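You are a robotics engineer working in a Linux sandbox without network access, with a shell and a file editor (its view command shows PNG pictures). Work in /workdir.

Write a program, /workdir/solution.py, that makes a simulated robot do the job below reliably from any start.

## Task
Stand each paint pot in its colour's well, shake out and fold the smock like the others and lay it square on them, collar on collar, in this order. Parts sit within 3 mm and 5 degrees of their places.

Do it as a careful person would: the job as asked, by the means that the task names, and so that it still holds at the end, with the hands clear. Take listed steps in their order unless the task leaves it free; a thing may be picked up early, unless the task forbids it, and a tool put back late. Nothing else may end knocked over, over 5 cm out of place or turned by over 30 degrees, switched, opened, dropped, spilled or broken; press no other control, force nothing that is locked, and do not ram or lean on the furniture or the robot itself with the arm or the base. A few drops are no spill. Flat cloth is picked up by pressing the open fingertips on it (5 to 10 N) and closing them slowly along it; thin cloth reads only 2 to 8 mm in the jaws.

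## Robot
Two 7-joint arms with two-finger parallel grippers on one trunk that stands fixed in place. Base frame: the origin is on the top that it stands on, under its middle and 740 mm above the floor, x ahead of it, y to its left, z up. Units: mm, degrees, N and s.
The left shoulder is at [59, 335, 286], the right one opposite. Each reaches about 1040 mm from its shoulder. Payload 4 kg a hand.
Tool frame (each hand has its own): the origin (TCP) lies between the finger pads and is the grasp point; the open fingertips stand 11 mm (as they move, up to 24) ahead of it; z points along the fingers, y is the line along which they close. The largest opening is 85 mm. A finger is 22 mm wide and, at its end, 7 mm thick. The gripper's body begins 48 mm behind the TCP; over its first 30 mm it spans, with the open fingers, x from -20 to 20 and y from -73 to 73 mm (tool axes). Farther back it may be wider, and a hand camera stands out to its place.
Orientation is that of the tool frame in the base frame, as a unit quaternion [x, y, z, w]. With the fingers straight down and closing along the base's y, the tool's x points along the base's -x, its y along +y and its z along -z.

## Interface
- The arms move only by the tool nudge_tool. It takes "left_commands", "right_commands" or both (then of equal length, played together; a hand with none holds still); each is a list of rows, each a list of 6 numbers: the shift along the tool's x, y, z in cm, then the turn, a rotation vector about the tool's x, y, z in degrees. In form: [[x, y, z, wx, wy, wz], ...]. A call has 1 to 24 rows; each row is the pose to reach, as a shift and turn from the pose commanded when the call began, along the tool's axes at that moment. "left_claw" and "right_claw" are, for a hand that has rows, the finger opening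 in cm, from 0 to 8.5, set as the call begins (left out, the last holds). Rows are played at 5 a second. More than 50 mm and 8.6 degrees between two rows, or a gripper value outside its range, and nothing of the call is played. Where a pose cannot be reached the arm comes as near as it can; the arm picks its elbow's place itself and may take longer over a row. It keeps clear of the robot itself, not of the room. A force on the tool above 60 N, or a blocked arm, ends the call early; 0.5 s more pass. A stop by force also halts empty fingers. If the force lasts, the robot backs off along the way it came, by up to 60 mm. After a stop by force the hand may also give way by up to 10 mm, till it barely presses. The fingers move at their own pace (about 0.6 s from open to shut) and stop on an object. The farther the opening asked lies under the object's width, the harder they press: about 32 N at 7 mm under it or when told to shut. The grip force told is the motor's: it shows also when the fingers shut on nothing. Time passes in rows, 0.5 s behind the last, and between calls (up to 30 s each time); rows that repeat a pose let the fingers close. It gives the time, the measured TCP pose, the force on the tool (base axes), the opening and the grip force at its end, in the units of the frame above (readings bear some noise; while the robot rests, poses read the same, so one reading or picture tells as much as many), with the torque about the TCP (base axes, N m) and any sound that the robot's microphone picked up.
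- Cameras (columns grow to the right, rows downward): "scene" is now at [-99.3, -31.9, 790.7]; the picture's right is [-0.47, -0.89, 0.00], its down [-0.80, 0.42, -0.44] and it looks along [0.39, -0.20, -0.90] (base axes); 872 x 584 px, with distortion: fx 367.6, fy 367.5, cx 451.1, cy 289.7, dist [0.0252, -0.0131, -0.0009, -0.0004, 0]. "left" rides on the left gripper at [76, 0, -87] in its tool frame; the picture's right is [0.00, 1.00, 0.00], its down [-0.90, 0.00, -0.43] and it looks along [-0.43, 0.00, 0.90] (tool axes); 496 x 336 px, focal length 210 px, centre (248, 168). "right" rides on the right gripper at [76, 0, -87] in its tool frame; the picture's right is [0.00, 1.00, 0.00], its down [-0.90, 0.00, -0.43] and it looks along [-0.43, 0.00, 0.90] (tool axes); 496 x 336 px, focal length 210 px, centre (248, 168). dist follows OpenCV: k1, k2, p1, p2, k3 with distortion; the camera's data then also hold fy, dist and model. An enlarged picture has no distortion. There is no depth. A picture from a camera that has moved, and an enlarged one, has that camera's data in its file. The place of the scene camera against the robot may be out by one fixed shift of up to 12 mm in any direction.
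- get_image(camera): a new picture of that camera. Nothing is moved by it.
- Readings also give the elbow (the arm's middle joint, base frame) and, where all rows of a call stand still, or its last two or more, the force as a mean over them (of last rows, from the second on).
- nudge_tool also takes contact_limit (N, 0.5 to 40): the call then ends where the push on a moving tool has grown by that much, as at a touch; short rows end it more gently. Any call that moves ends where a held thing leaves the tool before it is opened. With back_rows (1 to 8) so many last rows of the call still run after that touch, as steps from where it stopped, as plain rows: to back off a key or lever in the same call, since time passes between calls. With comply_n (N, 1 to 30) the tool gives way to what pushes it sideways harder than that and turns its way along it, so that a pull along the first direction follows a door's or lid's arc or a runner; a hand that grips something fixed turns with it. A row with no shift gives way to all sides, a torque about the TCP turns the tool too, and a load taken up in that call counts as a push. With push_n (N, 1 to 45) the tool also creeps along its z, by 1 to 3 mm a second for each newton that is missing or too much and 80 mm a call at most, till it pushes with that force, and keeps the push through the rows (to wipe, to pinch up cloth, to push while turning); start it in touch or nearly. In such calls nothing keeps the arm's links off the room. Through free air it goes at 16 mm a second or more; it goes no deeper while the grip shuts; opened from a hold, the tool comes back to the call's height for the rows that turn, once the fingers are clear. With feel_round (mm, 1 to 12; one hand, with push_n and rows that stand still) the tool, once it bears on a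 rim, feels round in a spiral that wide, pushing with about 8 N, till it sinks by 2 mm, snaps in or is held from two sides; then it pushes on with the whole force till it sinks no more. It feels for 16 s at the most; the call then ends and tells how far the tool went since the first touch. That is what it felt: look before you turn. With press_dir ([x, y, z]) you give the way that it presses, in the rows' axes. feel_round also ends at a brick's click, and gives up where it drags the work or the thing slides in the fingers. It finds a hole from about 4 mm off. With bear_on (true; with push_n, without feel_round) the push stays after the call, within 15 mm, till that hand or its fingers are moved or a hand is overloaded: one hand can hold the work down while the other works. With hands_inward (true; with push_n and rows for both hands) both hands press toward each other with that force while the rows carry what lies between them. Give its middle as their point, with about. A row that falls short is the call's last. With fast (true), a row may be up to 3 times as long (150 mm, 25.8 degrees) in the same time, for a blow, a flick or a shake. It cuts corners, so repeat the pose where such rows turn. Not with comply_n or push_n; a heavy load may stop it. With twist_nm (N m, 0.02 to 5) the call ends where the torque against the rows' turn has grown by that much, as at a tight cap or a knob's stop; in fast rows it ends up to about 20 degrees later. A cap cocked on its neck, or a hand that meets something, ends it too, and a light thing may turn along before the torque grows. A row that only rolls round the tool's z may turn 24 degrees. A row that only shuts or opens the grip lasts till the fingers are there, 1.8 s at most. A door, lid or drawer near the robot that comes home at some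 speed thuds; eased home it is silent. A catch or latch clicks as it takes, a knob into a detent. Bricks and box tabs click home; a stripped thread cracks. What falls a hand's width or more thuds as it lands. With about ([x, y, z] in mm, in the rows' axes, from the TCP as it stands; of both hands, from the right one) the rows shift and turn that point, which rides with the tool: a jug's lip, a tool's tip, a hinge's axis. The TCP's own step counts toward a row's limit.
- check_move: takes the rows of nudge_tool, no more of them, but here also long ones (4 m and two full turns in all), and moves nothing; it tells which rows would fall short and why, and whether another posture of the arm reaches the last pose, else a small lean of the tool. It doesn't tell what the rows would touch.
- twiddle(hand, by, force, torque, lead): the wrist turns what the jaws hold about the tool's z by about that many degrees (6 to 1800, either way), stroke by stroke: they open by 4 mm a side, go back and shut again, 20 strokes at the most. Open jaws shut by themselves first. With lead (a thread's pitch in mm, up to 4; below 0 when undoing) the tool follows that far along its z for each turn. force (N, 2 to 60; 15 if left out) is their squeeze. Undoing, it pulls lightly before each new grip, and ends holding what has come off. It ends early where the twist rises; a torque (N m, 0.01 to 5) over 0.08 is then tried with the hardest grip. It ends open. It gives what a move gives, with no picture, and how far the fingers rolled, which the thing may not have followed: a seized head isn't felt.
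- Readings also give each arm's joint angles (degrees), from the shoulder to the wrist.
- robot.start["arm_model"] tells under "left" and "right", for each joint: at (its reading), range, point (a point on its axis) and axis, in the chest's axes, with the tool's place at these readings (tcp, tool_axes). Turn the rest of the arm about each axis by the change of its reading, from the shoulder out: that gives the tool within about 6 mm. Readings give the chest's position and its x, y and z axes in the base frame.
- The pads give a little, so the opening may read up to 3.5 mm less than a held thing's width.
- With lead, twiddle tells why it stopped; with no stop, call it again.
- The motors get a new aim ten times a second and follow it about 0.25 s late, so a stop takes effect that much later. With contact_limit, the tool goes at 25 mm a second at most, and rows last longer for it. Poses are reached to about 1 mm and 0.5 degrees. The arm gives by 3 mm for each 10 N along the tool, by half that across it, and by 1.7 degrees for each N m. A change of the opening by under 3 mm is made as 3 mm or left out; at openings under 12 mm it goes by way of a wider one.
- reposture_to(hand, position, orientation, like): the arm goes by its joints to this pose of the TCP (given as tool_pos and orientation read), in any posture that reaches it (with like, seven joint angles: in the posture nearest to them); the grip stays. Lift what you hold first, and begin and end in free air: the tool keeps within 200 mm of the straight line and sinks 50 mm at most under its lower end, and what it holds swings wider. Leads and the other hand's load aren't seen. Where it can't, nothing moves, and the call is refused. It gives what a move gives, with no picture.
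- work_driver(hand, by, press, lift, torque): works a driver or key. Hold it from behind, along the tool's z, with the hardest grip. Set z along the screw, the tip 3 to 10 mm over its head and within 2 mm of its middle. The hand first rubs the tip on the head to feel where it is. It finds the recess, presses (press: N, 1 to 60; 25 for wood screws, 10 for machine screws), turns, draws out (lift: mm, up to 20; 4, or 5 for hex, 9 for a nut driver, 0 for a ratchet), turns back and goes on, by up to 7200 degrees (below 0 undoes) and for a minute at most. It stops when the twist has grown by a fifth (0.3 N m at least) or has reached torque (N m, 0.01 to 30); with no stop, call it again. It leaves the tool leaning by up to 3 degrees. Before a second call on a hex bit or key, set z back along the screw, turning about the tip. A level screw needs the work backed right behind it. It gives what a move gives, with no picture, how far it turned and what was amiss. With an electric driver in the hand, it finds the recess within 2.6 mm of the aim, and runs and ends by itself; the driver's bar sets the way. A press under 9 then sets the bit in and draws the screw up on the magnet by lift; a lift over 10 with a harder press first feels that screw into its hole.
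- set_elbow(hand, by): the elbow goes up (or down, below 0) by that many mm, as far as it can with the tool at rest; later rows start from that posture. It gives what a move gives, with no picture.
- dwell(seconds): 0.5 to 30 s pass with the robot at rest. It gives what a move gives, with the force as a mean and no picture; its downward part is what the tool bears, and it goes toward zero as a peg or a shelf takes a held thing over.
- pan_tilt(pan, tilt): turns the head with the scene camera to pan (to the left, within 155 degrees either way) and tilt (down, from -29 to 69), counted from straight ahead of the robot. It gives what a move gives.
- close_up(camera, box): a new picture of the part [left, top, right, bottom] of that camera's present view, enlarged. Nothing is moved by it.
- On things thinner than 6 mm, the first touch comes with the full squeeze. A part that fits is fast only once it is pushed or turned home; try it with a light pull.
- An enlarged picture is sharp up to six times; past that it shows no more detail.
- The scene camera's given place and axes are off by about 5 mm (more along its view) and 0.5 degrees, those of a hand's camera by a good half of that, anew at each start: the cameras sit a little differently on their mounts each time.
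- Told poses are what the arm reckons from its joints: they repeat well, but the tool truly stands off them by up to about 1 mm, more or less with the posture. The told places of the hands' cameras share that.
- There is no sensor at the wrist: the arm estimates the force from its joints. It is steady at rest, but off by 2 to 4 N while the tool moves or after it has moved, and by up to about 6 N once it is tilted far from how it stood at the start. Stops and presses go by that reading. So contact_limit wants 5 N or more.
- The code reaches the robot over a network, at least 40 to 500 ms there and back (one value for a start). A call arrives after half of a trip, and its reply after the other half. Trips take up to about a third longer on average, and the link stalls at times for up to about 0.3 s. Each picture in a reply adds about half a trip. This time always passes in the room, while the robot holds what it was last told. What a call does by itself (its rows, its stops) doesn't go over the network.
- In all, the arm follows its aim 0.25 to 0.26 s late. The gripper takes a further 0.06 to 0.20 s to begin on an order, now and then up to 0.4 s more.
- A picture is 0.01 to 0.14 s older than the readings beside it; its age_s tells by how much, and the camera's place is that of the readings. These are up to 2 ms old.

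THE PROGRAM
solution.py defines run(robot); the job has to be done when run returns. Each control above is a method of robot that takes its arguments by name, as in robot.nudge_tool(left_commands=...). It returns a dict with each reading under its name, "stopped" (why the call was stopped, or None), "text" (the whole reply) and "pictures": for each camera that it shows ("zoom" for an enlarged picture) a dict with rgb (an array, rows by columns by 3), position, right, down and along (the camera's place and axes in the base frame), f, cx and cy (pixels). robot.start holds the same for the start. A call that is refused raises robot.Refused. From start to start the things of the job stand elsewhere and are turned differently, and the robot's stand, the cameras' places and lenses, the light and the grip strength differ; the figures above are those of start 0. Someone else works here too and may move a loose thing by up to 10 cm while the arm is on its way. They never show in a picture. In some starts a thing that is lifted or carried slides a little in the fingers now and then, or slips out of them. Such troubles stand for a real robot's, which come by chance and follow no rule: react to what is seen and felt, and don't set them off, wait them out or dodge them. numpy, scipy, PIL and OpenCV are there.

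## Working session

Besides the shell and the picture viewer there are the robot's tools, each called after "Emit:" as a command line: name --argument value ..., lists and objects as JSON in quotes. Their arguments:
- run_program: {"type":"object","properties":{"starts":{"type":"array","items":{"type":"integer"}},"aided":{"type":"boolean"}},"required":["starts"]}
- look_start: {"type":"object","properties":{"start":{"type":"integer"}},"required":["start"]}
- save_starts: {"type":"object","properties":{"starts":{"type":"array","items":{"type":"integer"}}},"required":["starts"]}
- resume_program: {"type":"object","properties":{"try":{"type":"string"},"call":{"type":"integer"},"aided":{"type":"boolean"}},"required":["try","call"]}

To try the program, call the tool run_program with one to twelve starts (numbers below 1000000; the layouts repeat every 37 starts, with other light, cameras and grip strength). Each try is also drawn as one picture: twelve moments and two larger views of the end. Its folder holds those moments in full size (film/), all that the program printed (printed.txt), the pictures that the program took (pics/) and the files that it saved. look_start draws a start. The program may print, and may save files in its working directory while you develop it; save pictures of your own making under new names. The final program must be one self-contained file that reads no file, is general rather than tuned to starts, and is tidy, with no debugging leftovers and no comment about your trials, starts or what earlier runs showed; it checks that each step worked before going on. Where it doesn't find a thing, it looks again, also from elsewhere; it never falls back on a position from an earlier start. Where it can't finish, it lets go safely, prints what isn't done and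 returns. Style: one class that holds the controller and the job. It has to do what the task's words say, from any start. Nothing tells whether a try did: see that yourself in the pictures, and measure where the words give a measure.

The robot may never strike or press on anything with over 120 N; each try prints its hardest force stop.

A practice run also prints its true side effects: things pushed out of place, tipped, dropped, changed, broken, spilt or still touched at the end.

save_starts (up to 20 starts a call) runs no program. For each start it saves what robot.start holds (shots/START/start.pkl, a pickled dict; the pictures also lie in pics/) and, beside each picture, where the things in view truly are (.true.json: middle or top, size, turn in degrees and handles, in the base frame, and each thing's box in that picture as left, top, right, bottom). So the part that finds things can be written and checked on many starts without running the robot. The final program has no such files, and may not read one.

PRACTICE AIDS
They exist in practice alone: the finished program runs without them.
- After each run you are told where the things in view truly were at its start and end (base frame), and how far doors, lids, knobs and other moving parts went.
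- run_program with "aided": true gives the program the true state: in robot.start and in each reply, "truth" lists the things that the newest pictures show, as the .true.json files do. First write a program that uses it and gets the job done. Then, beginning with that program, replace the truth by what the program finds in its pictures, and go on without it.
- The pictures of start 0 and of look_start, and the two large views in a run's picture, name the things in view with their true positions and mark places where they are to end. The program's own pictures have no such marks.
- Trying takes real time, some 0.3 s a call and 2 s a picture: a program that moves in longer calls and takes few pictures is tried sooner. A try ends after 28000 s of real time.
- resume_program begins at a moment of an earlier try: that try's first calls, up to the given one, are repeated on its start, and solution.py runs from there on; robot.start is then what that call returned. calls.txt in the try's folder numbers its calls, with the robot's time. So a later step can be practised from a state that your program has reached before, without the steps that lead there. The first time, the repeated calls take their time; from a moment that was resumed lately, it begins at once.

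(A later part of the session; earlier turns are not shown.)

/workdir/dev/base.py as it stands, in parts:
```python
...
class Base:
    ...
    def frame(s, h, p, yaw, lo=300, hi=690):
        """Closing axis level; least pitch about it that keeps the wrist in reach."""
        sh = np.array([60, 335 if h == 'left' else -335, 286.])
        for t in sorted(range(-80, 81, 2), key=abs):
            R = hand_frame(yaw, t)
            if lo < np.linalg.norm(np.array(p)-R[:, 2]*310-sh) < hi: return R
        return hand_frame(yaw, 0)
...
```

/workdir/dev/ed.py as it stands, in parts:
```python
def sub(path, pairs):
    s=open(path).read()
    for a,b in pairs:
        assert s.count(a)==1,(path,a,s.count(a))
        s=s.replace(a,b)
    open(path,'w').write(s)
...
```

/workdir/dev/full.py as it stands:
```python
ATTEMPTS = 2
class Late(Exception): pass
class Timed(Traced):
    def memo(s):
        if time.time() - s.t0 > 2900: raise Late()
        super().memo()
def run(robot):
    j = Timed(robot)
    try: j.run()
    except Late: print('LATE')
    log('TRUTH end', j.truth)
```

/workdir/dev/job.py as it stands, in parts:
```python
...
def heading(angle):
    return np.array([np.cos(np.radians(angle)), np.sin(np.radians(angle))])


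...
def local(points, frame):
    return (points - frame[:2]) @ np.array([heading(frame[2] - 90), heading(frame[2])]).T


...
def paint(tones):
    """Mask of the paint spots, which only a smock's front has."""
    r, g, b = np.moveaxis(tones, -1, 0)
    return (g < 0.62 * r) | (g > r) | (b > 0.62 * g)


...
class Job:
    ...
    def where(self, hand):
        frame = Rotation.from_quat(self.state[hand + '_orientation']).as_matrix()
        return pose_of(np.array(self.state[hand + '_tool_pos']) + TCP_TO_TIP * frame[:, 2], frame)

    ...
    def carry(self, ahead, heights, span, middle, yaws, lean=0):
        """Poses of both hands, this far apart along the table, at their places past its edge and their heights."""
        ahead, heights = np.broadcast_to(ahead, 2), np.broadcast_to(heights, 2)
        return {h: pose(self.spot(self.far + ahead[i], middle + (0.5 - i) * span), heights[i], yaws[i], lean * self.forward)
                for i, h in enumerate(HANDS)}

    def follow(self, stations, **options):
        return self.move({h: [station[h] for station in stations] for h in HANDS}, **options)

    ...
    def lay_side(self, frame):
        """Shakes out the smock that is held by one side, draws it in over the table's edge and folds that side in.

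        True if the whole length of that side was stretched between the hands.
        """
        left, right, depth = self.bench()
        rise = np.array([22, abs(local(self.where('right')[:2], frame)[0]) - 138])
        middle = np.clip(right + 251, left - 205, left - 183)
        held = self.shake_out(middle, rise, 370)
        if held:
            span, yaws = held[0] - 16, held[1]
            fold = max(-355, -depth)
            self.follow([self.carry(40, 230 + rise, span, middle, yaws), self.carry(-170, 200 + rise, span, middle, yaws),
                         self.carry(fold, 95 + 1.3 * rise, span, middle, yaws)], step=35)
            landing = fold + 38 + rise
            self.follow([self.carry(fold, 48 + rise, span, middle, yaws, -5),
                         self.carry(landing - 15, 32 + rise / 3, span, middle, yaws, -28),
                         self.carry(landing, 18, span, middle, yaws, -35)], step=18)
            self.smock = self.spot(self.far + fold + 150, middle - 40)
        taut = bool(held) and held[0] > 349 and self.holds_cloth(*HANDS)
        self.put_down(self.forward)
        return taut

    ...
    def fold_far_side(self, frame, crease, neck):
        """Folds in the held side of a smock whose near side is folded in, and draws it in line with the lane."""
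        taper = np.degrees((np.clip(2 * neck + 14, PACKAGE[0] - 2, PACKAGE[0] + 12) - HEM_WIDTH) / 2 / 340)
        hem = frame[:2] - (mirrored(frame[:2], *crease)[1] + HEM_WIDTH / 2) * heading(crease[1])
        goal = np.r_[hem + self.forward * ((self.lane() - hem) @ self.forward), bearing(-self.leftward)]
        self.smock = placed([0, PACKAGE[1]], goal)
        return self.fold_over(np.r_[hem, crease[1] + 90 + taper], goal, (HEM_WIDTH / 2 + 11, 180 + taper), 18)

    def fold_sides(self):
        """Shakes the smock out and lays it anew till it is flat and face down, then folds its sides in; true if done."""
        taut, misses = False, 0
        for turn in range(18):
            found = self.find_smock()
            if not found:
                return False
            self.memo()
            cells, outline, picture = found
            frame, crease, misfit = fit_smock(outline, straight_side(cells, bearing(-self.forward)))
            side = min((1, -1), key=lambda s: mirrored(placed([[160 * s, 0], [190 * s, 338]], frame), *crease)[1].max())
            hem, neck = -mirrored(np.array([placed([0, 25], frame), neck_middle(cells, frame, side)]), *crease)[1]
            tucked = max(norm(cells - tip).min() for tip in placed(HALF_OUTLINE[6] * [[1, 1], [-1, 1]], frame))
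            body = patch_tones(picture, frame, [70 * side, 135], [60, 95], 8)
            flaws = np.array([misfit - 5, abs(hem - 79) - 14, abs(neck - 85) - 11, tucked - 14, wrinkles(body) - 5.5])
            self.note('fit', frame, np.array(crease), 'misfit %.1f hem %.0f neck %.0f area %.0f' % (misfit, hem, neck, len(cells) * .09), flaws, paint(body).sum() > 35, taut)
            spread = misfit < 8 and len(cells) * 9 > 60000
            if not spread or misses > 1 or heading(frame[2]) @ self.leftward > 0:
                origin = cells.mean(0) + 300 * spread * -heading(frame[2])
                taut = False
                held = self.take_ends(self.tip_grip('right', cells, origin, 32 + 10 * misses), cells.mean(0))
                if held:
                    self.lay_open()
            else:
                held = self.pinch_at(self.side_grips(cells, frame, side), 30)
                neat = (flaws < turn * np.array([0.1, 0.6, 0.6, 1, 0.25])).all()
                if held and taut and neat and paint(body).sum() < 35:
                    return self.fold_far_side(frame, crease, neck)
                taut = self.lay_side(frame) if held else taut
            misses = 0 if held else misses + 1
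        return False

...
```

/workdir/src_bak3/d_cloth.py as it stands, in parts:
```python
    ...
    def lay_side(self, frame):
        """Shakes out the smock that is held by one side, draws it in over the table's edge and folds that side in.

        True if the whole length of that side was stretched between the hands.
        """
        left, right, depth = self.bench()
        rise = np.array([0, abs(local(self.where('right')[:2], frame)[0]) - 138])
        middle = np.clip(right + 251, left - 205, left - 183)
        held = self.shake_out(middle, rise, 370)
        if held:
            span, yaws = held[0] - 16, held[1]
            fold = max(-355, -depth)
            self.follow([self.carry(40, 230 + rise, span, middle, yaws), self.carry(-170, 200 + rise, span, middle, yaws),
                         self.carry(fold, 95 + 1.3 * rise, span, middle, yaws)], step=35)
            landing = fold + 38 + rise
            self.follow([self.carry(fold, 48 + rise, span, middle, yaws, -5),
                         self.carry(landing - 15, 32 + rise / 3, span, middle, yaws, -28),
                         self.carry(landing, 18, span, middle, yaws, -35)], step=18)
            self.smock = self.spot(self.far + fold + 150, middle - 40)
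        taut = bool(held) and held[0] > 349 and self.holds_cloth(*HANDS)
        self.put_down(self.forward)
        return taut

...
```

```bash
cd /workdir && cat dev/trace.py dev/res.py; cat dev/t_final.py; ls dev
```

```text
import time, pickle, os
np.set_printoptions(precision=1, suppress=True, linewidth=220)
def log(*a, **k):
    with open('log.txt', 'a') as f: print(*a, file=f)
class Traced(Job):
    n = 0; truth = None; quiet = False; t0 = time.time()
    def __init__(s, robot):
        if 'arm_model' not in robot.start:
            robot.start['arm_model'] = pickle.load(open('/workdir/shots/1/start.pkl', 'rb'))['arm_model']
        s.truth = robot.start.get('truth')
        super().__init__(robot)
    def call(s, control, **k):
        t = time.time()
        try: o = super().call(control, **k)
        except s.robot.Refused as e:
            log(f'[-] {control} REFUSED {e}', flush=True); raise
        s.n += 1
        if o.get('truth'): s.truth = o['truth']
        msg = f'[{s.n}] {control} {k.get("camera", "")} real={time.time()-t:.1f}/{time.time()-s.t0:.0f}'
        if 'left_tool_pos' in o:
            msg += f' t={o["t"]} {o["stopped"] or ""} ' + ' '.join(f'{a}={v}' for a, v in k.items() if 'commands' not in a and a not in ('position', 'orientation', 'like'))
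            for h in HANDS:
                if h+'_commands' in k or k.get('hand') == h:
                    msg += f'\n      {h[0].upper()} n={len(k.get(h+"_commands", []))} {s.where(h)} w={o[h+"_grip_width"]} F={o[h+"_wrist_force"]} q={[round(x) for x in o[h+"_joint angles"]]}'
            extra = [l for l in o['text'].split('\n') if l.split(':')[0] not in o and l != o['stopped']]
            if extra: msg += '\n      ' + ' | '.join(extra)
        elif control == 'check_move': msg += ' ' + o['text']
        log(msg)
        return o
    def move(s, ways, *a, **k):
        ok = super().move(ways, *a, **k)
        if not ok: log('   SHORT', {h: (w if isinstance(w, np.ndarray) else w[-1]) for h, w in ways.items()}, flush=True)
        return ok
    def note(s, *things): log('NOTE', *things)
    def keep(s, name, picture, **more):
        p = {k: v for k, v in picture.items() if k != 'tones'}
        p.update(more, truth=s.truth, table=dict(s.table_colour), state={k: v for k, v in s.state.items() if k != 'pictures'})
        pickle.dump(p, open(f'{s.n:03d}_{name}.pkl', 'wb'))
    def memo(s):
        s.grip({'right': None})
        s.at = {k: s.state[k] for k in ('t', 'left_tool_pos', 'right_tool_pos')}
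        pickle.dump({k: v for k, v in s.__dict__.items() if k not in ('robot', 'state', 'truth')}, open(f'memo_{s.n:03d}.pkl', 'wb'))
    def recall(s, path):
        s.__dict__.update(pickle.load(open(path, 'rb')))
import glob
def resumed(robot):
    j = Traced(robot)
    best = (1e9, None)
    for f in glob.glob('/workdir/runs/*/memo_*.pkl'):
        if int(f.split('/')[3][:3]) < 29: continue
        near = [g for g in glob.glob(f.rsplit('/', 1)[0] + '/[0-9]*.pkl') if abs(int(g.rsplit('/', 1)[1][:3]) - int(f[-7:-4])) <= 1]
        m = pickle.load(open(f, 'rb'))
        s = m.get('at') or (pickle.load(open(near[-1], 'rb'))['state'] if near else None)
        if s is None: continue
        d = sum(norm(np.subtract(s[h + '_tool_pos'], robot.start[h + '_tool_pos'])) for h in HANDS) + abs(s['t'] - robot.start['t'])
        best = min(best, (d, f))
    j.recall(best[1]); log('MEMO', best)
    return j
def watch(j, target, frm=-100, dist=330, lean=65):
    """puts the left hand where its camera sees the target from the side"""
    d = np.r_[heading(frm) * np.sin(np.radians(lean)), -np.cos(np.radians(lean))]
    tip = np.array(target, float) - d * dist + [0, 0, 0]
    j.travel('left', pose(tip, max(tip[2], 90), frm, heading(frm) * lean), 85, 200)
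def snap(j, name, target=None, reach=170, cam='left'):
    p = j.call('get_image', camera=cam)['pictures'][cam]
    if target is not None:
        c = project(p, np.array(target, float)); r = reach * p['f'] / norm(np.array(target) - p['position'])
        h, w = p['rgb'].shape[:2]
        box = [max(0, c[0] - r * 1.3), max(0, c[1] - r * .9), min(w, c[0] + r * 1.3), min(h, c[1] + r * .9)]
        if box[2] - box[0] > 20 and box[3] - box[1] > 20:
            p = j.call('close_up', camera=cam, box=[int(x) for x in box])['pictures']['zoom']
    p['rgb'] = cv2.resize(p['rgb'], (496, int(496 * p['rgb'].shape[0] / p['rgb'].shape[1])))
    j.keep(name, p, raw=True)
def tell(j, what):
    t = [t for t in j.truth or [] if 'smock' in t['name']]
    log('TRUTH', what, t)
def final(j):
    j.keep('final', j.overlook(j.pile[:2], -90), centre=j.pile[:2], z=70, reach=180); tell(j, 'final')
from t_fit import *
np.set_printoptions(precision=0,suppress=True,linewidth=200)
for pat in sys.argv[1:]:
  for f in sorted(glob.glob('/workdir/runs/'+pat+'/*_final.pkl')):
    j,p=load(f); n=int(f.split('/')[-1].split('_')[0])
    ms=[m for m in glob.glob(f.rsplit('/',1)[0]+'/memo_*') if int(m.split('_')[-1][:-4])<n]
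    pile=pickle.load(open(max(ms,key=lambda m:int(m.split('_')[-1][:-4])),'rb'))['pile']
    points,_,patches=j.cloth_patches(p,68)
    flat=local(points[patches[0]],pile)
    rows=[flat[abs(flat[:,1]-y)<3,0] for y in range(-85,100,5)]
    sides=np.array([[r.max(initial=0),-r.min(initial=0)] for r in rows])
    mid=sides[:,0]-sides[:,1]
    print(f[14:-10],'over',np.r_[flat.max(0),-flat.min(0)]-np.tile(FOLDED/2,2),'median',np.median(sides,0)-94.5,'bulge',sides.max(0)-np.median(sides,0),'turn %.1f'%np.degrees(np.polyfit(range(-85,100,5),mid/2,1)[0]),'pile',pile)
__pycache__
base.py
build.py
c1.py
c2.py
c3.py
callpic.py
colour.pkl
data.py
e1.py
e10.py
e11.py
e12.py
e13.py
e14.py
e2.py
e3.py
e4.py
e5.py
e6.py
e7.py
e8.py
e9.py
ed.py
f1.py
full.py
geo.py
job.py
k.py
last.py
lays.npy
lays.pkl
lib.py
lint.py
mont.py
o.py
p1.py
p2.py
r19.py
res.py
sheet0.jpg
sheet12.jpg
sheet24.jpg
show.py
t.py
t_collar.py
t_collar2.py
t_collar3.py
t_colour.py
t_final.py
t_fit.py
t_flaps.py
t_gate.py
t_gate2.py
t_held.py
t_holder.py
t_lays.py
t_mock.py
t_neck.py
t_new.py
t_pack.py
t_pair.py
t_sat.py
t_scene.py
t_seated.py
t_seated2.py
t_seated3.py
t_seated4.py
t_seq.py
t_time.py
t_wall.py
tr.py
trace.py
v.jpg
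v.png
v1.jpg
v2.jpg
x1.py
x2.py
x3.py
x4.py
x5.py
x6.py
```

```bash
cd /workdir/dev && ls ../runs/043_start33/*.pkl | tail -22 && cat show.py
```

```text
../runs/043_start33/327_final.pkl
../runs/043_start33/339_pile.pkl
../runs/043_start33/342_pile.pkl
../runs/043_start33/370_tail.pkl
../runs/043_start33/376_smock.pkl
../runs/043_start33/379_smock.pkl
../runs/043_start33/390_tail.pkl
../runs/043_start33/396_smock.pkl
../runs/043_start33/407_tail.pkl
../runs/043_start33/413_smock.pkl
../runs/043_start33/425_tail.pkl
../runs/043_start33/446_smock.pkl
../runs/043_start33/memo_196.pkl
../runs/043_start33/memo_225.pkl
../runs/043_start33/memo_247.pkl
../runs/043_start33/memo_268.pkl
../runs/043_start33/memo_284.pkl
../runs/043_start33/memo_313.pkl
../runs/043_start33/memo_328.pkl
../runs/043_start33/memo_380.pkl
../runs/043_start33/memo_397.pkl
../runs/043_start33/memo_414.pkl
"""montage of a run's kept pictures: ortho views for hand pictures, crops for scene pictures"""
from t_fit import *
ims=[]
for pat in sys.argv[3:]:
  for f in sorted(glob.glob('/workdir/runs/'+pat+'.pkl')):
    if 'memo' in f: continue
    j,p=load(f)
    name=f.split('runs/')[1][:-4].replace('_start','/')
    sm=[t for t in p['truth'] or [] if 'own_corners' in t]
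    if p['rgb'].shape[1]==872:
        hands=np.mean([p['state'][h+'_tool_pos'] for h in HANDS],0) if 'one' not in f else np.array(p['state']['right_tool_pos'])
        c=project(p,hands-[0,0,40]).astype(int); x=np.clip(c[0]-140,0,872-280); y=np.clip(c[1]-140,0,584-280)
        im=cv2.resize(p['rgb'][y:y+280,x:x+280,::-1],(550,550),interpolation=cv2.INTER_CUBIC)
    elif p.get('raw'):
        im=np.pad(p['rgb'][...,::-1],((80,80),(0,0),(0,0))).copy()
    else:
        z=p.get('z',8)
        c=p.get('centre')
        if c is None:
            points,known,patches=j.cloth_patches(p,8,j.pile) if 'pile' not in f else (None,None,None)
            c=points[patches[0]].mean(0) if patches else j.pile[:2]
        reach=p.get('reach',280)
        im,px=view(j,p,np.array(c),reach,z,reach/275)
        for t in sm:
            for a in px(np.array(t['own_corners'])[:,:2]): cv2.circle(im,tuple(a),4,(0,255,0),1)
        for a in px(np.array(p.get('marks',np.zeros((0,2))))): cv2.circle(im,tuple(a),3,(0,0,255),-1)
        for k in range(0,2*reach,100): cv2.line(im,(int(k*275/reach),544),(int(k*275/reach),550),(255,0,0),2)
    if sm: name+=f" z{sm[0]['top_z']:.0f}"
    cv2.putText(im,name,(4,22),0,.7,(255,0,255),2); ims.append(im)
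mont(ims,int(sys.argv[1]),int(sys.argv[2]))
```

```bash
cd /workdir/dev && ls ../runs/043_start33/ | grep -E "^(2[4-9]|3[0-2])" ; python show.py 3 1500 '043_start33/2[4-9]*_smock' '043_start33/31*_smock' '043_start33/327_final'; sed -n '/^\[268\]/,/^\[284\]/p' ../runs/043_start33/log.txt | cut -c1-220
```

```text
246_smock.pkl
267_smock.pkl
283_smock.pkl
299_smock.pkl
301_pile.pkl
309_pile.pkl
312_smock.pkl
327_final.pkl
[268] nudge_tool  real=0.9/1264 t=505.7  
      R n=1 [ 272.8 -458.1  443.2   -0.1    4.8    0.2] w=85.1 F=[-1.0, 1.6, 1.8] q=[-18, -12, 12, 87, 0, 100, 30]
NOTE fit [ 232.7 -238.1  270. ] [-148.7 -180. ] misfit 3.7 hem 84 neck 87 area 1105 [ -1.3  -9.   -9.  -12.9  -3.3] False True
NOTE pinch {'left': array([ 378.9, -243.1,    7. ,  270. ,   -0. ,   -0. ]), 'right': array([ 435.8, -584.4,    7. ,  235. ,   -0. ,   -0. ])}
[269] reposture_to  real=1.8/1267 t=508.7  hand=right
      R n=0 [ 431.2 -526.5  330.1  -27.8   -0.1   -0.1] w=85.1 F=[0.5, -0.1, 1.7] q=[-27, 15, 1, 80, 0, 85, 0]
[270] nudge_tool  real=3.3/1270 t=513.1  left_claw=3.0 right_claw=3.0
      L n=18 [ 381.  -243.7   28.6  -89.7    0.1    0.1] w=30.4 F=[0.4, 0.2, -1.5] q=[60, 62, -3, 52, 3, 67, 28]
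      R n=18 [ 435.4 -584.6   28.  -124.9   -0.1    0.2] w=30.4 F=[0.9, 0.2, -0.6] q=[-23, 40, 16, 104, -17, 39, -75]
[271] nudge_tool  real=2.9/1273 t=514.8  contact_limit=10
      L n=3 [ 378.2 -242.3    6.4  -90.2   -0.1    0.2] w=30.4 F=[0.3, 0.2, -0.9] q=[60, 63, -3, 53, 3, 64, 28]
      R n=3 [ 436.5 -584.1    7.4 -125.4    0.2   -0.2] w=30.4 F=[0.1, 1.2, 1.7] q=[-24, 42, 16, 105, -18, 35, -75]
[272] nudge_tool  real=8.1/1281 t=516.2  push_n=7
      L n=3 [ 378.8 -242.7    1.8  -90.2   -0.1    0.1] w=30.4 F=[-0.7, 2.2, 7.0] q=[59, 63, -3, 53, 3, 64, 28]
      R n=3 [ 436.7 -584.2    3.8 -125.4    0.2   -0.2] w=30.4 F=[0.4, 0.6, 1.9] q=[-24, 42, 15, 106, -18, 34, -75]
[273] nudge_tool  real=8.4/1289 t=517.6  push_n=7
      L n=3 [ 378.7 -242.7    1.7  -90.2   -0.2    0.1] w=30.4 F=[-0.6, 2.3, 7.3] q=[59, 63, -3, 53, 3, 64, 28]
      R n=3 [ 437.  -584.3    1.6 -125.4    0.2   -0.2] w=30.4 F=[-0.8, 0.3, 5.6] q=[-24, 42, 15, 105, -18, 34, -75]
[274] nudge_tool  real=10.0/1299 t=519.2  left_claw=0.0 right_claw=0.0 push_n=7
      L n=2 [ 377.  -244.2    2.1  -90.3   -0.4   -0.1] w=2.1 F=[-1.7, 1.2, 6.3] q=[59, 63, -4, 53, 3, 64, 28]
      R n=2 [ 436.2 -583.9    2.1 -125.4    0.2   -0. ] w=2.5 F=[-0.1, 1.1, 7.3] q=[-24, 42, 15, 105, -18, 34, -75]
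[275] nudge_tool  real=16.4/1316 t=522.0  
      L n=6 [ 506.5 -248.7   30.8  -92.8    3.9   -4.6] w=2.1 F=[0.0, -0.9, -2.1] q=[51, 69, -4, 36, 5, 70, 39]
      R n=6 [ 550.1 -592.4   33.3 -127.7   -0.    -0.3] w=2.5 F=[-1.2, 0.5, 0.7] q=[-17, 49, 19, 82, -18, 52, -86]
[276] nudge_tool  real=49.0/1365 t=529.7  
      L n=19 [ 390.2 -256.    19.1  -82.    54.4  -24.4] w=2.1 F=[-0.8, 1.7, 0.0] q=[74, 63, -12, 99, 114, 59, -97]
      R n=19 [ 375.6 -599.8   18.4 -127.9   34.8    1.9] w=2.5 F=[-0.3, 1.5, 2.2] q=[-100, 54, -49, 132, -33, -8, -24]
[277] nudge_tool  real=10.8/1376 t=531.3  left_claw=3.0 right_claw=3.0
      L n=2 [ 390.2 -256.5   19.7  -82.    54.5  -24.5] w=30.0 F=[0.4, 0.9, 3.2] q=[74, 63, -12, 99, 114, 59, -97]
      R n=2 [ 375.6 -600.2   18.6 -127.9   34.9    1.8] w=30.0 F=[-0.1, 1.4, 2.2] q=[-100, 54, -49, 132, -33, -8, -24]
[278] nudge_tool  real=11.3/1387 t=534.1  
      L n=6 [ 350.2 -258.2  129.   -80.5   56.5  -27. ] w=30.0 F=[-0.9, 2.7, -0.9] q=[77, 50, -15, 103, 106, 63, -92]
      R n=6 [ 334.8 -602.   127.6 -127.9   34.9    1.8] w=30.4 F=[-1.3, 0.4, 0.4] q=[-110, 30, -49, 131, -34, 20, -28]
[279] nudge_tool  real=0.9/1388 t=535.3  
      L n=2 [ 350.  -258.2  180.1  -80.5   56.5  -27. ] w=30.0 F=[-0.7, 3.2, -1.7] q=[76, 44, -16, 103, 101, 62, -84]
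[280] reposture_to  real=4.5/1392 t=541.7  hand=left
      L n=0 [475.6 273.3 330.2  -7.9   0.    0.1] w=30.0 F=[-0.1, -1.1, -1.1] q=[25, 15, 24, 81, -6, 85, 6]
[281] set_elbow  real=2.4/1395 t=544.4  hand=right by=250
      R n=0 [ 334.8 -602.   127.8 -127.9   34.9    1.7] w=30.4 F=[-0.1, -0.4, 1.2] q=[-76, 21, -2, 132, -64, 37, 2]
[282] nudge_tool  real=4.5/1399 t=549.2  right_claw=8.5
      R n=20 [ 331.4 -449.2  443.5   -0.3    5.2    0.2] w=85.1 F=[-3.1, 0.9, 2.2] q=[-44, -5, -15, 82, -4, 99, 28]
[283] get_image right real=0.6/1400
NOTE folded [ 357.8 -240.7  -89.1] [175.3 432.4] neck 7 bulge 10 fill 0.96
[284] nudge_tool  real=1.1/1401 t=550.7  
```

View /workdir/dev/v.jpg

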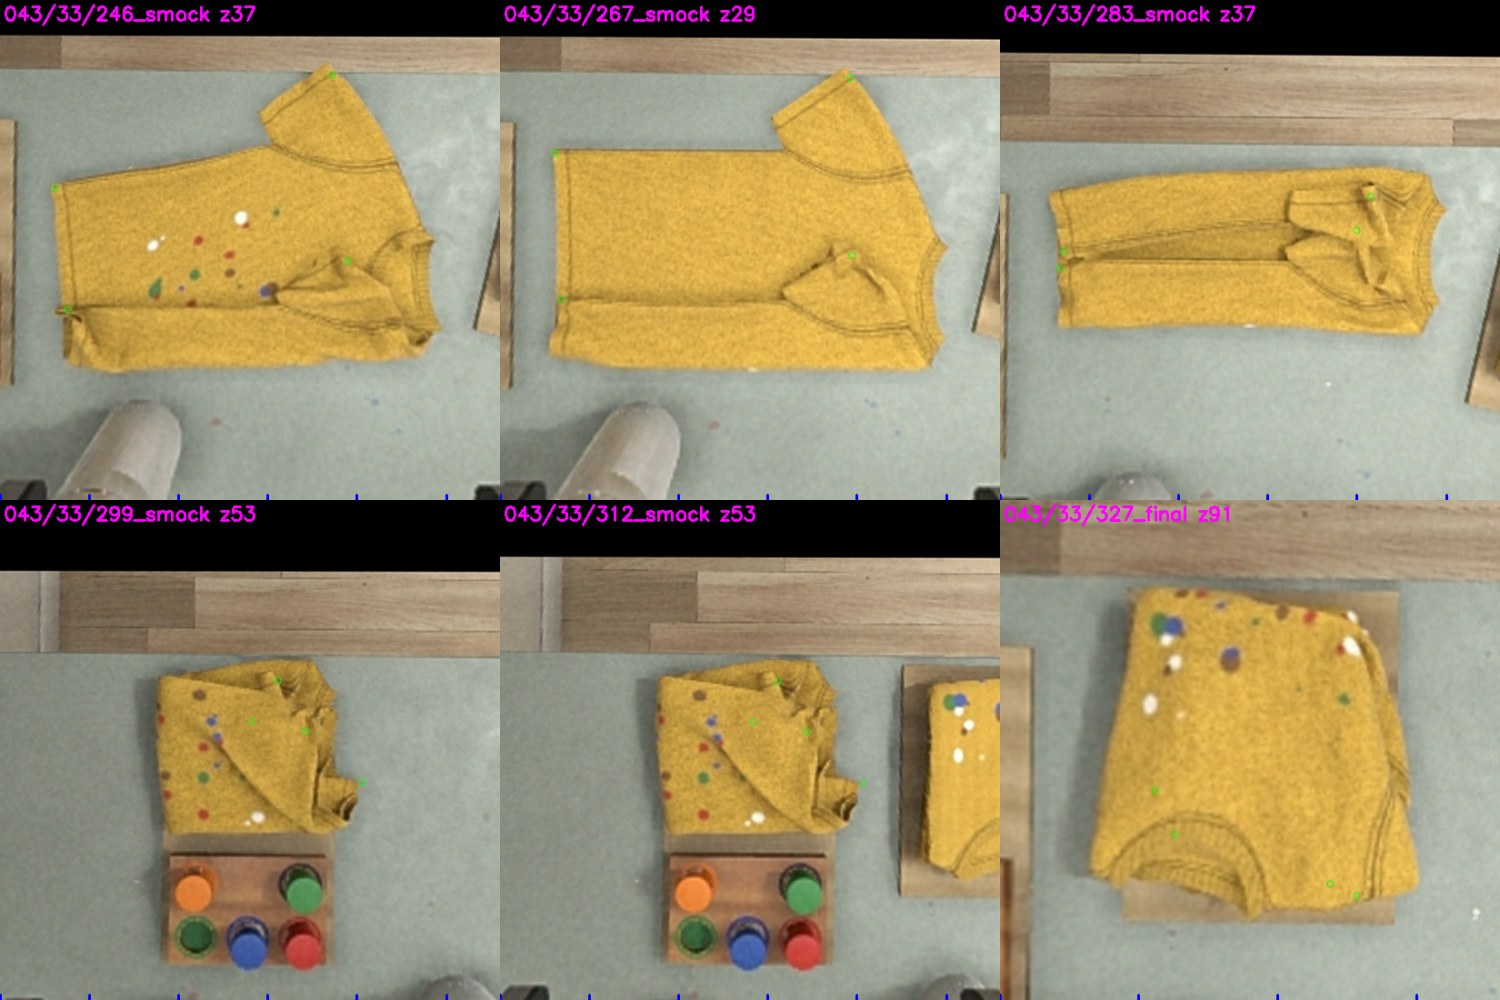

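```bash
cd /workdir/dev && sed -n '/^\[284\]/,/^\[299\]/p' ../runs/043_start33/log.txt | cut -c1-220; echo; for s in 34 18 12; do grep -A32 -m1 "NOTE folded" ../runs/043_start$s/log.txt | grep -E "pinch|^      [LR]" | cut -c1-170 | tail -14; echo; done
```

```text
[284] nudge_tool  real=1.1/1401 t=550.7  
      R n=1 [ 331.2 -449.2  443.5   -0.3    5.2    0.1] w=85.1 F=[-3.7, 0.4, 2.0] q=[-44, -5, -15, 82, -4, 99, 28]
NOTE pinch {'left': array([ 421.4, -242.4,   10. ,   15.9,   -7.7,   -2.2]), 'right': array([ 282.9, -251.4,   10. ,  -59.1,   -8.2,   13.7])}
[285] reposture_to  real=1.9/1403 t=553.6  hand=right
      R n=0 [ 431.8 -526.6  330.   -28.1   -0.2    0.2] w=85.1 F=[-2.3, 2.7, -0.2] q=[-27, 15, 1, 80, 0, 85, 0]
[286] nudge_tool  real=3.6/1407 t=558.1  left_claw=3.0 right_claw=3.0
      L n=17 [ 422.7 -243.4   33.    15.9   -8.    -2.3] w=30.0 F=[-0.4, 0.4, -2.5] q=[58, 68, 14, 37, -21, 79, -63]
      R n=17 [ 281.4 -253.2   30.6  -58.9   -8.2   13.3] w=29.6 F=[-2.0, 0.9, 0.1] q=[-9, 29, -11, 139, -22, 23, -39]
[287] nudge_tool  real=6.2/1413 t=559.9  contact_limit=10
      L n=3 [ 421.3 -242.7   10.4   15.8   -7.2   -2.4] w=30.0 F=[-0.4, -0.7, 0.1] q=[58, 68, 14, 40, -21, 75, -62]
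      R n=3 [ 283.2 -251.1   10.   -59.2   -8.1   13.9] w=29.6 F=[-0.2, 1.8, 1.2] q=[-10, 33, -13, 139, -24, 18, -37]
[288] nudge_tool  real=8.5/1422 t=561.3  push_n=7
      L n=3 [ 420.3 -243.1    3.    15.8   -7.3   -2.3] w=30.0 F=[-1.0, 0.0, -2.0] q=[58, 69, 14, 41, -21, 75, -62]
      R n=3 [ 282.6 -250.4    7.3  -59.2   -8.1   13.9] w=29.6 F=[1.1, 2.4, 3.1] q=[-10, 34, -13, 139, -24, 17, -37]
[289] nudge_tool  real=10.4/1432 t=562.7  push_n=7
      L n=3 [ 420.6 -244.2    0.8   15.8   -7.4   -2.4] w=30.4 F=[-0.8, 2.9, 7.5] q=[58, 69, 14, 40, -21, 75, -62]
      R n=3 [ 283.  -250.     5.6  -59.2   -7.9   13.9] w=29.6 F=[1.4, 0.8, 6.5] q=[-10, 34, -13, 140, -24, 16, -37]
[290] nudge_tool  real=22.7/1455 t=565.3  left_claw=0.0 right_claw=0.0 push_n=7
      L n=2 [ 420.7 -245.9    1.8   15.9   -7.2   -3.1] w=2.5 F=[0.5, -0.6, 7.1] q=[58, 69, 14, 41, -21, 74, -62]
      R n=2 [ 283.  -249.9    6.3  -59.    -8.2   13.9] w=3.6 F=[0.8, 3.5, 7.8] q=[-10, 34, -13, 139, -24, 17, -37]
[291] nudge_tool  real=35.3/1490 t=569.8  
      L n=17 [418.  243.6  36.   15.3  -3.7   2.7] w=2.5 F=[0.8, -0.1, -0.7] q=[26, 34, 16, 116, -12, 36, -18]
      R n=17 [282.3 238.8  33.8 -59.9   3.8   2.7] w=3.2 F=[-1.2, 0.4, 1.3] q=[80, 53, 20, 74, -17, 53, -118]
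[292] nudge_tool  real=52.1/1543 t=576.0  
      L n=24 [ 418.3 -149.8   39.4   14.4   -7.3   15.7] w=2.5 F=[0.7, 0.4, -1.7] q=[58, 69, 14, 37, -9, 92, -65]
      R n=24 [ 281.3 -147.3   38.7  -62.8   -8.9   33.4] w=3.2 F=[-1.1, 0.4, 1.9] q=[-7, 36, -9, 140, -66, 31, 2]
[293] nudge_tool  real=20.1/1563 t=577.7  
      L n=1 [ 419.7 -161.2   25.3   15.4   -5.7   14.8] w=2.5 F=[-0.7, -0.4, -0.6] q=[59, 70, 14, 36, -9, 90, -67]
      R n=1 [ 282.  -159.5   26.8  -62.2   -8.6   35.3] w=3.2 F=[-2.0, 2.1, 3.0] q=[-12, 40, -9, 140, -68, 31, 10]
[294] nudge_tool  real=14.8/1578 t=579.3  left_claw=3.0 right_claw=3.0
      L n=2 [ 419.7 -161.2   25.2   15.4   -5.7   14.8] w=30.4 F=[-0.4, -0.6, -0.8] q=[59, 70, 14, 36, -9, 90, -67]
      R n=2 [ 281.7 -160.1   26.2  -62.2   -8.6   35.3] w=30.4 F=[-1.9, 0.1, 0.8] q=[-12, 40, -9, 140, -68, 31, 10]
[295] nudge_tool  real=12.7/1590 t=581.3  
      L n=6 [ 419.  -201.3  135.9   15.5   -0.2    6.3] w=30.4 F=[0.6, 1.0, -2.3] q=[62, 59, 14, 38, -9, 89, -69]
      R n=6 [ 282.7 -200.4  136.4  -62.3   -8.5   35.1] w=30.4 F=[-2.5, 3.5, 2.2] q=[-11, 18, 2, 135, -42, 54, -16]
[296] nudge_tool  real=1.2/1592 t=582.6  
      L n=2 [ 419.6 -200.9  179.8   15.8    1.2    4.8] w=30.4 F=[0.6, -0.2, -0.5] q=[62, 56, 15, 37, -8, 91, -69]
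[297] reposture_to  real=3.9/1595 t=588.1  hand=left
      L n=0 [476.2 273.5 329.5  -7.6  -0.2   0. ] w=30.4 F=[1.2, -1.4, 0.0] q=[25, 15, 23, 81, -6, 85, 6]
[298] nudge_tool  real=2.8/1598 t=591.5  right_claw=8.5
      R n=12 [330.7 -79.6 443.1   0.2   4.9   0. ] w=85.1 F=[-1.3, 1.7, -0.7] q=[23, 7, -28, 70, 7, 100, -48]
[299] get_image right real=0.8/1599

      R n=3 [ 400.5 -210.4   10.   149.3   14.1   -8.3] w=30.8 F=[-0.7, 0.2, 1.6] q=[12, 38, -27, 132, 80, 31, 40]
      L n=3 [ 541.7 -213.2    5.6  -45.6    5.3   -5.5] w=30.4 F=[-0.4, 0.3, 2.3] q=[50, 67, 6, 44, -5, 62, -1]
      R n=3 [ 401.3 -210.7    6.6  149.3   14.    -8.1] w=30.8 F=[-2.9, 1.2, 0.9] q=[12, 38, -27, 132, 81, 31, 39]
      L n=3 [ 542.  -213.4    4.9  -45.6    5.3   -5.5] w=30.4 F=[-1.4, 1.5, 6.4] q=[50, 67, 6, 44, -5, 62, 0]
      R n=3 [ 401.4 -210.9    4.4  149.3   14.1   -8. ] w=30.8 F=[-5.4, 0.9, 3.8] q=[13, 38, -26, 132, 82, 31, 38]
      L n=3 [ 541.9 -213.6    4.8  -45.6    5.3   -5.5] w=30.4 F=[-1.5, 1.6, 6.7] q=[50, 67, 6, 44, -6, 62, 0]
      R n=3 [ 401.6 -211.     4.4  149.3   14.2   -7.9] w=30.8 F=[-5.6, 1.1, 4.4] q=[13, 38, -26, 132, 82, 31, 38]
      L n=2 [ 540.7 -217.3    5.3  -45.8    5.5   -5.6] w=2.9 F=[-2.2, -1.1, 8.2] q=[51, 68, 6, 43, -5, 62, -1]
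      R n=2 [ 402.1 -210.9    3.1  149.4   14.1   -7.9] w=2.0 F=[-6.2, 1.2, 6.4] q=[12, 39, -26, 132, 83, 30, 37]
      L n=19 [524.9 314.8  30.5 -44.7  -2.3  14.4] w=2.4 F=[-2.2, 0.0, -0.9] q=[19, 43, 12, 98, 8, 45, 29]
      R n=19 [386.7 315.1  31.7 150.9   3.6  17.9] w=2.0 F=[-3.4, -0.6, -0.4] q=[42, 66, -47, 63, 49, 50, 64]
      L n=24 [525.9 -70.8  37.5 -43.2   3.6  23.4] w=2.4 F=[-2.0, 1.2, -0.9] q=[53, 69, 11, 38, 8, 89, -6]
      R n=24 [387.8 -76.8  39.9 151.9   3.3  35.3] w=2.0 F=[-2.7, 0.1, -0.7] q=[-23, 50, -49, 130, 59, 1, 83]
      L n=1 [526.3 -84.2  26.2 -41.8   5.2  23. ] w=2.4 F=[-0.9, 0.9, 0.6] q=[54, 71, 11, 36, 8, 87, -9]

      R n=3 [ 404.1 -212.7   10.3  149.3   13.9   -8. ] w=29.5 F=[1.3, -2.1, 0.4] q=[10, 38, -30, 131, 80, 33, 40]
      L n=3 [ 539.9 -223.8    4.   -61.3    4.    -7. ] w=30.4 F=[-0.6, 1.8, 2.2] q=[49, 68, 2, 42, -4, 62, 15]
      R n=3 [ 405.5 -214.     3.6  149.2   14.    -8.1] w=29.5 F=[-0.1, -2.0, 2.0] q=[10, 39, -29, 131, 82, 32, 38]
      L n=3 [ 540.3 -224.2    3.6  -61.4    3.8   -7.2] w=30.4 F=[-1.3, 2.7, 6.5] q=[49, 68, 2, 41, -4, 62, 15]
      R n=3 [ 406.5 -214.3    2.2  149.3   14.1   -8. ] w=29.5 F=[-0.5, -3.2, 6.8] q=[10, 40, -29, 131, 83, 32, 38]
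      L n=2 [ 538.9 -227.7    4.7  -61.5    4.1   -7.2] w=4.0 F=[-1.0, -0.8, 6.8] q=[49, 68, 2, 41, -4, 62, 15]
      R n=2 [ 405.8 -215.2    2.7  149.2   14.    -8.4] w=2.9 F=[-1.8, -4.2, 9.2] q=[10, 40, -29, 131, 83, 33, 38]
      L n=19 [526.8 313.7  31.7 -60.4  -2.7  13.4] w=4.0 F=[0.5, 1.1, -1.3] q=[16, 43, 9, 97, 10, 46, 44]
      R n=19 [395.9 321.4  33.7 150.9   4.1  18.2] w=2.9 F=[-0.2, -4.1, -0.5] q=[41, 68, -49, 61, 51, 52, 64]
      L n=24 [528.  -57.3  52.8 -59.    2.4  23.3] w=4.0 F=[-1.1, 1.4, -1.8] q=[51, 67, 8, 40, 10, 89, 11]
      R n=24 [394.4 -65.   53.2 151.4   3.8  35.2] w=2.9 F=[0.6, -3.6, 0.2] q=[-23, 50, -52, 129, 58, 5, 81]
      L n=2 [527.9 -83.   26.6 -58.4   4.6  22.8] w=4.0 F=[-0.5, 1.0, 2.0] q=[53, 71, 8, 36, 10, 88, 8]
      R n=2 [394.8 -93.3  25.9 152.    4.9  36.9] w=2.9 F=[0.3, -1.8, 0.4] q=[-24, 51, -43, 132, 63, -5, 85]
      L n=2 [527.8 -83.2  25.7 -58.4   4.5  22.7] w=30.1 F=[1.1, 1.6, 2.3] q=[53, 71, 8, 36, 10, 88, 8]

      R n=3 [402.   -8.3   4.4  -1.4  16.   -0.4] w=30.3 F=[-3.9, -2.2, 6.5] q=[50, 40, -3, 114, 44, 22, -94]
      L n=2 [537.6 -18.2   3.2  -1.6 -15.6  -0.1] w=2.4 F=[0.6, 1.6, 7.2] q=[37, 66, 15, 51, -22, 79, -20]
      R n=2 [403.7  -8.8   4.8  -1.4  16.2  -0.5] w=2.7 F=[-0.3, -2.8, 8.4] q=[50, 40, -3, 114, 44, 22, -94]
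      L n=12 [520.7 310.5  31.2  -0.1 -12.2   0.7] w=2.4 F=[-0.2, 1.0, -0.7] q=[13, 47, 18, 88, -15, 60, 10]
      R n=12 [388.6 314.5  30.4   0.2  10.8   4.5] w=2.4 F=[0.3, -1.5, -1.1] q=[61, 66, -17, 46, 27, 63, -78]
      L n=24 [524.6 -75.9  39.7  -0.1  -9.2  10.9] w=2.4 F=[0.5, 2.5, -1.5] q=[46, 69, 15, 35, -11, 91, -38]
      R n=24 [390.9 -80.6  40.4   4.   10.7  43.5] w=2.4 F=[-0.6, 0.8, -2.5] q=[-13, 47, -23, 138, 60, -30, -57]
      L n=1 [525.  -88.6  26.5   0.6  -7.1  11. ] w=2.4 F=[0.9, 3.1, -0.6] q=[48, 70, 15, 36, -10, 88, -40]
      R n=1 [389.6 -94.8  25.9   4.8  11.6  46.6] w=2.4 F=[-0.6, 0.8, -3.0] q=[-17, 52, -20, 139, 63, -36, -50]
      L n=2 [524.5 -88.9  26.2   0.6  -7.2  10.9] w=30.3 F=[0.9, 2.8, -1.4] q=[48, 70, 15, 36, -11, 88, -40]
      R n=2 [389.6 -94.9  25.7   4.8  11.6  46.6] w=30.3 F=[-0.9, 0.4, -3.2] q=[-17, 52, -20, 139, 63, -36, -50]
      L n=6 [ 523.4 -128.7  136.3    0.9   -1.2    5.7] w=30.3 F=[-1.8, 1.2, -0.7] q=[50, 61, 15, 34, -10, 91, -43]
      R n=6 [ 389.2 -135.   135.2    4.8   11.5   46.5] w=30.3 F=[-0.8, 0.7, -2.7] q=[-31, 30, -28, 137, 103, -35, -96]
      L n=15 [452.3 487.  326.6  21.5   0.1  -0.3] w=85.3 F=[-0.5, 2.7, 0.3] q=[3, 16, 35, 82, -10, 85, 10]
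```

```bash
cd /workdir && cat dev/ed.py && python - <<'E'
import sys; sys.path.insert(0,'dev')
from ed import *
sub('src/d_cloth.py',[
("rise = np.array([22, abs(local(self.where('right')[:2], frame)[0]) - 138])","rise = np.array([0, abs(local(self.where('right')[:2], frame)[0]) - 138])"),
("""            landing = fold + 38 + rise
            self.follow([self.carry(fold, 48 + rise, span, middle, yaws, -5),
                         self.carry(landing - 15, 32 + rise / 3, span, middle, yaws, -28),
                         self.carry(landing, 18, span, middle, yaws, -35)], step=18)""",
"""            flap = rise + [28, 0]
            self.follow([self.carry(fold, 48 + rise, span, middle, yaws, -5),
                         self.carry(fold + 23 + flap, 32 + flap / 3, span, middle, yaws, -28),
                         self.carry(fold + 38 + flap, 18, span, middle, yaws, -35)], step=18)"""),
("taut, misses = False, 0\n","taut, misses, lays = False, 0, 0\n"),
("tucked - 14,","tucked - 17,"),
("""            if not spread or misses > 1 or heading(frame[2]) @ self.leftward > 0:
                origin = cells.mean(0) + 300 * spread * -heading(frame[2])
                taut = False
""","""            ready = taut and (flaws < turn * np.array([0.1, 0.6, 0.6, 1, 0.25])).all() and paint(body).sum() < 35
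            if not spread or misses > 1 or heading(frame[2]) @ self.leftward > 0 or lays > 5 and not ready:
                origin = cells.mean(0) + 300 * spread * -heading(frame[2])
                taut, lays = False, 0
"""),
("""                neat = (flaws < turn * np.array([0.1, 0.6, 0.6, 1, 0.25])).all()
                if held and taut and neat and paint(body).sum() < 35:
                    return self.fold_far_side(frame, crease, neck)
                taut = self.lay_side(frame) if held else taut
""","""                if held and ready:
                    return self.fold_far_side(frame, crease, neck)
                if held:
                    taut, lays = self.lay_side(frame), lays + 1
"""),
])
E
python dev/build.py dev/full.py && python dev/lint.py dev/job.py; cd dev && timeout 500 python t_mock.py all 2>&1 | tail -40
```

```text
def sub(path, pairs):
    s=open(path).read()
    for a,b in pairs:
        assert s.count(a)==1,(path,a,s.count(a))
        s=s.replace(a,b)
    open(path,'w').write(s)
def between(path, a, b, new):
    s=open(path).read(); i=s.index(a); k=s.index(b,i) if b else len(s)
    open(path,'w').write(s[:i]+new+s[k:])
unused globals {'Job'}
missing attrs set()
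unused methods {'__init__', 'run'}
long lines [457, 458, 908, 1169, 1185, 1186, 1262, 1433, 1472, 1534, 1582]
start 25 holder [282.  15.] pile [ 382. -746. -176.]
    pile [ 382. -746. -176.]
    pile [ 382. -250. -180.]
    pile [ 382. -746. -176.]
start 26 holder [282.  15.] pile [ 406. -770.  178.]
    pile [ 406. -770.  178.]
    pile [ 406. -250. -180.]
    pile [ 406. -770.  178.]
start 27 holder [282.  15.] pile [ 391. -665. -176.]
    pile [ 391. -665. -176.]
    pile [ 391. -250. -180.]
    pile [ 391. -665. -176.]
start 29 holder [282. 115.] pile [ 405. -655. -176.]
    pile [ 405. -655. -176.]
    pile [ 405. -250. -180.]
    pile [ 405. -655. -176.]
start 30 holder [182. 115.] pile [ 308. -632.  173.]
  ! n 10 gap 30 l [431. 231.  35.  -0.  -9.  -0.] roll 13..32 slack 59 r [291. 231.  35.  -0.   9.   0.] roll -72..-54 slack 5
  ! n 30 gap 34 l [ 431. -147.   26.   -2.  -20.    3.] roll 14..49 slack 4 r [ 291. -147.   26.    0.   -5.   52.] roll -73..18 slack -12
    pile [ 308. -632.  173.]
    pile [ 340. -323. -180.]
    pile [ 308. -632.  173.]
start 31 holder [282. -85.] pile [ 401. -807. -179.]
    pile [ 401. -807. -179.]
    pile [ 401. -350. -180.]
    pile [ 401. -807. -179.]
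start 34 holder [282. -85.] pile [ 400. -798.  166.]
    pile [ 400. -798.  166.]
    pile [ 400. -350. -180.]
    pile [ 400. -798.  166.]
start 35 holder [182.  65.] pile [ 282. -634. -180.]
  ! n 12 gap 30 l [431. 231.  35.  -0.  -9.  -0.] roll 13..35 slack 33 r [291. 231.  35.  -0.   9.   0.] roll -72..-50 slack 5
  ! n 30 gap 34 l [ 431. -147.   26.   -2.  -20.    3.] roll 14..49 slack 4 r [ 291. -147.   26.    0.   -5.   52.] roll -73..18 slack -12
    pile [ 282. -634. -180.]
    pile [ 321. -320. -180.]
    pile [ 282. -634. -180.]
start 36 holder [232. -35.] pile [ 355. -761.  175.]
    pile [ 355. -761.  175.]
    pile [ 355. -300. -180.]
    pile [ 355. -761.  175.]
```

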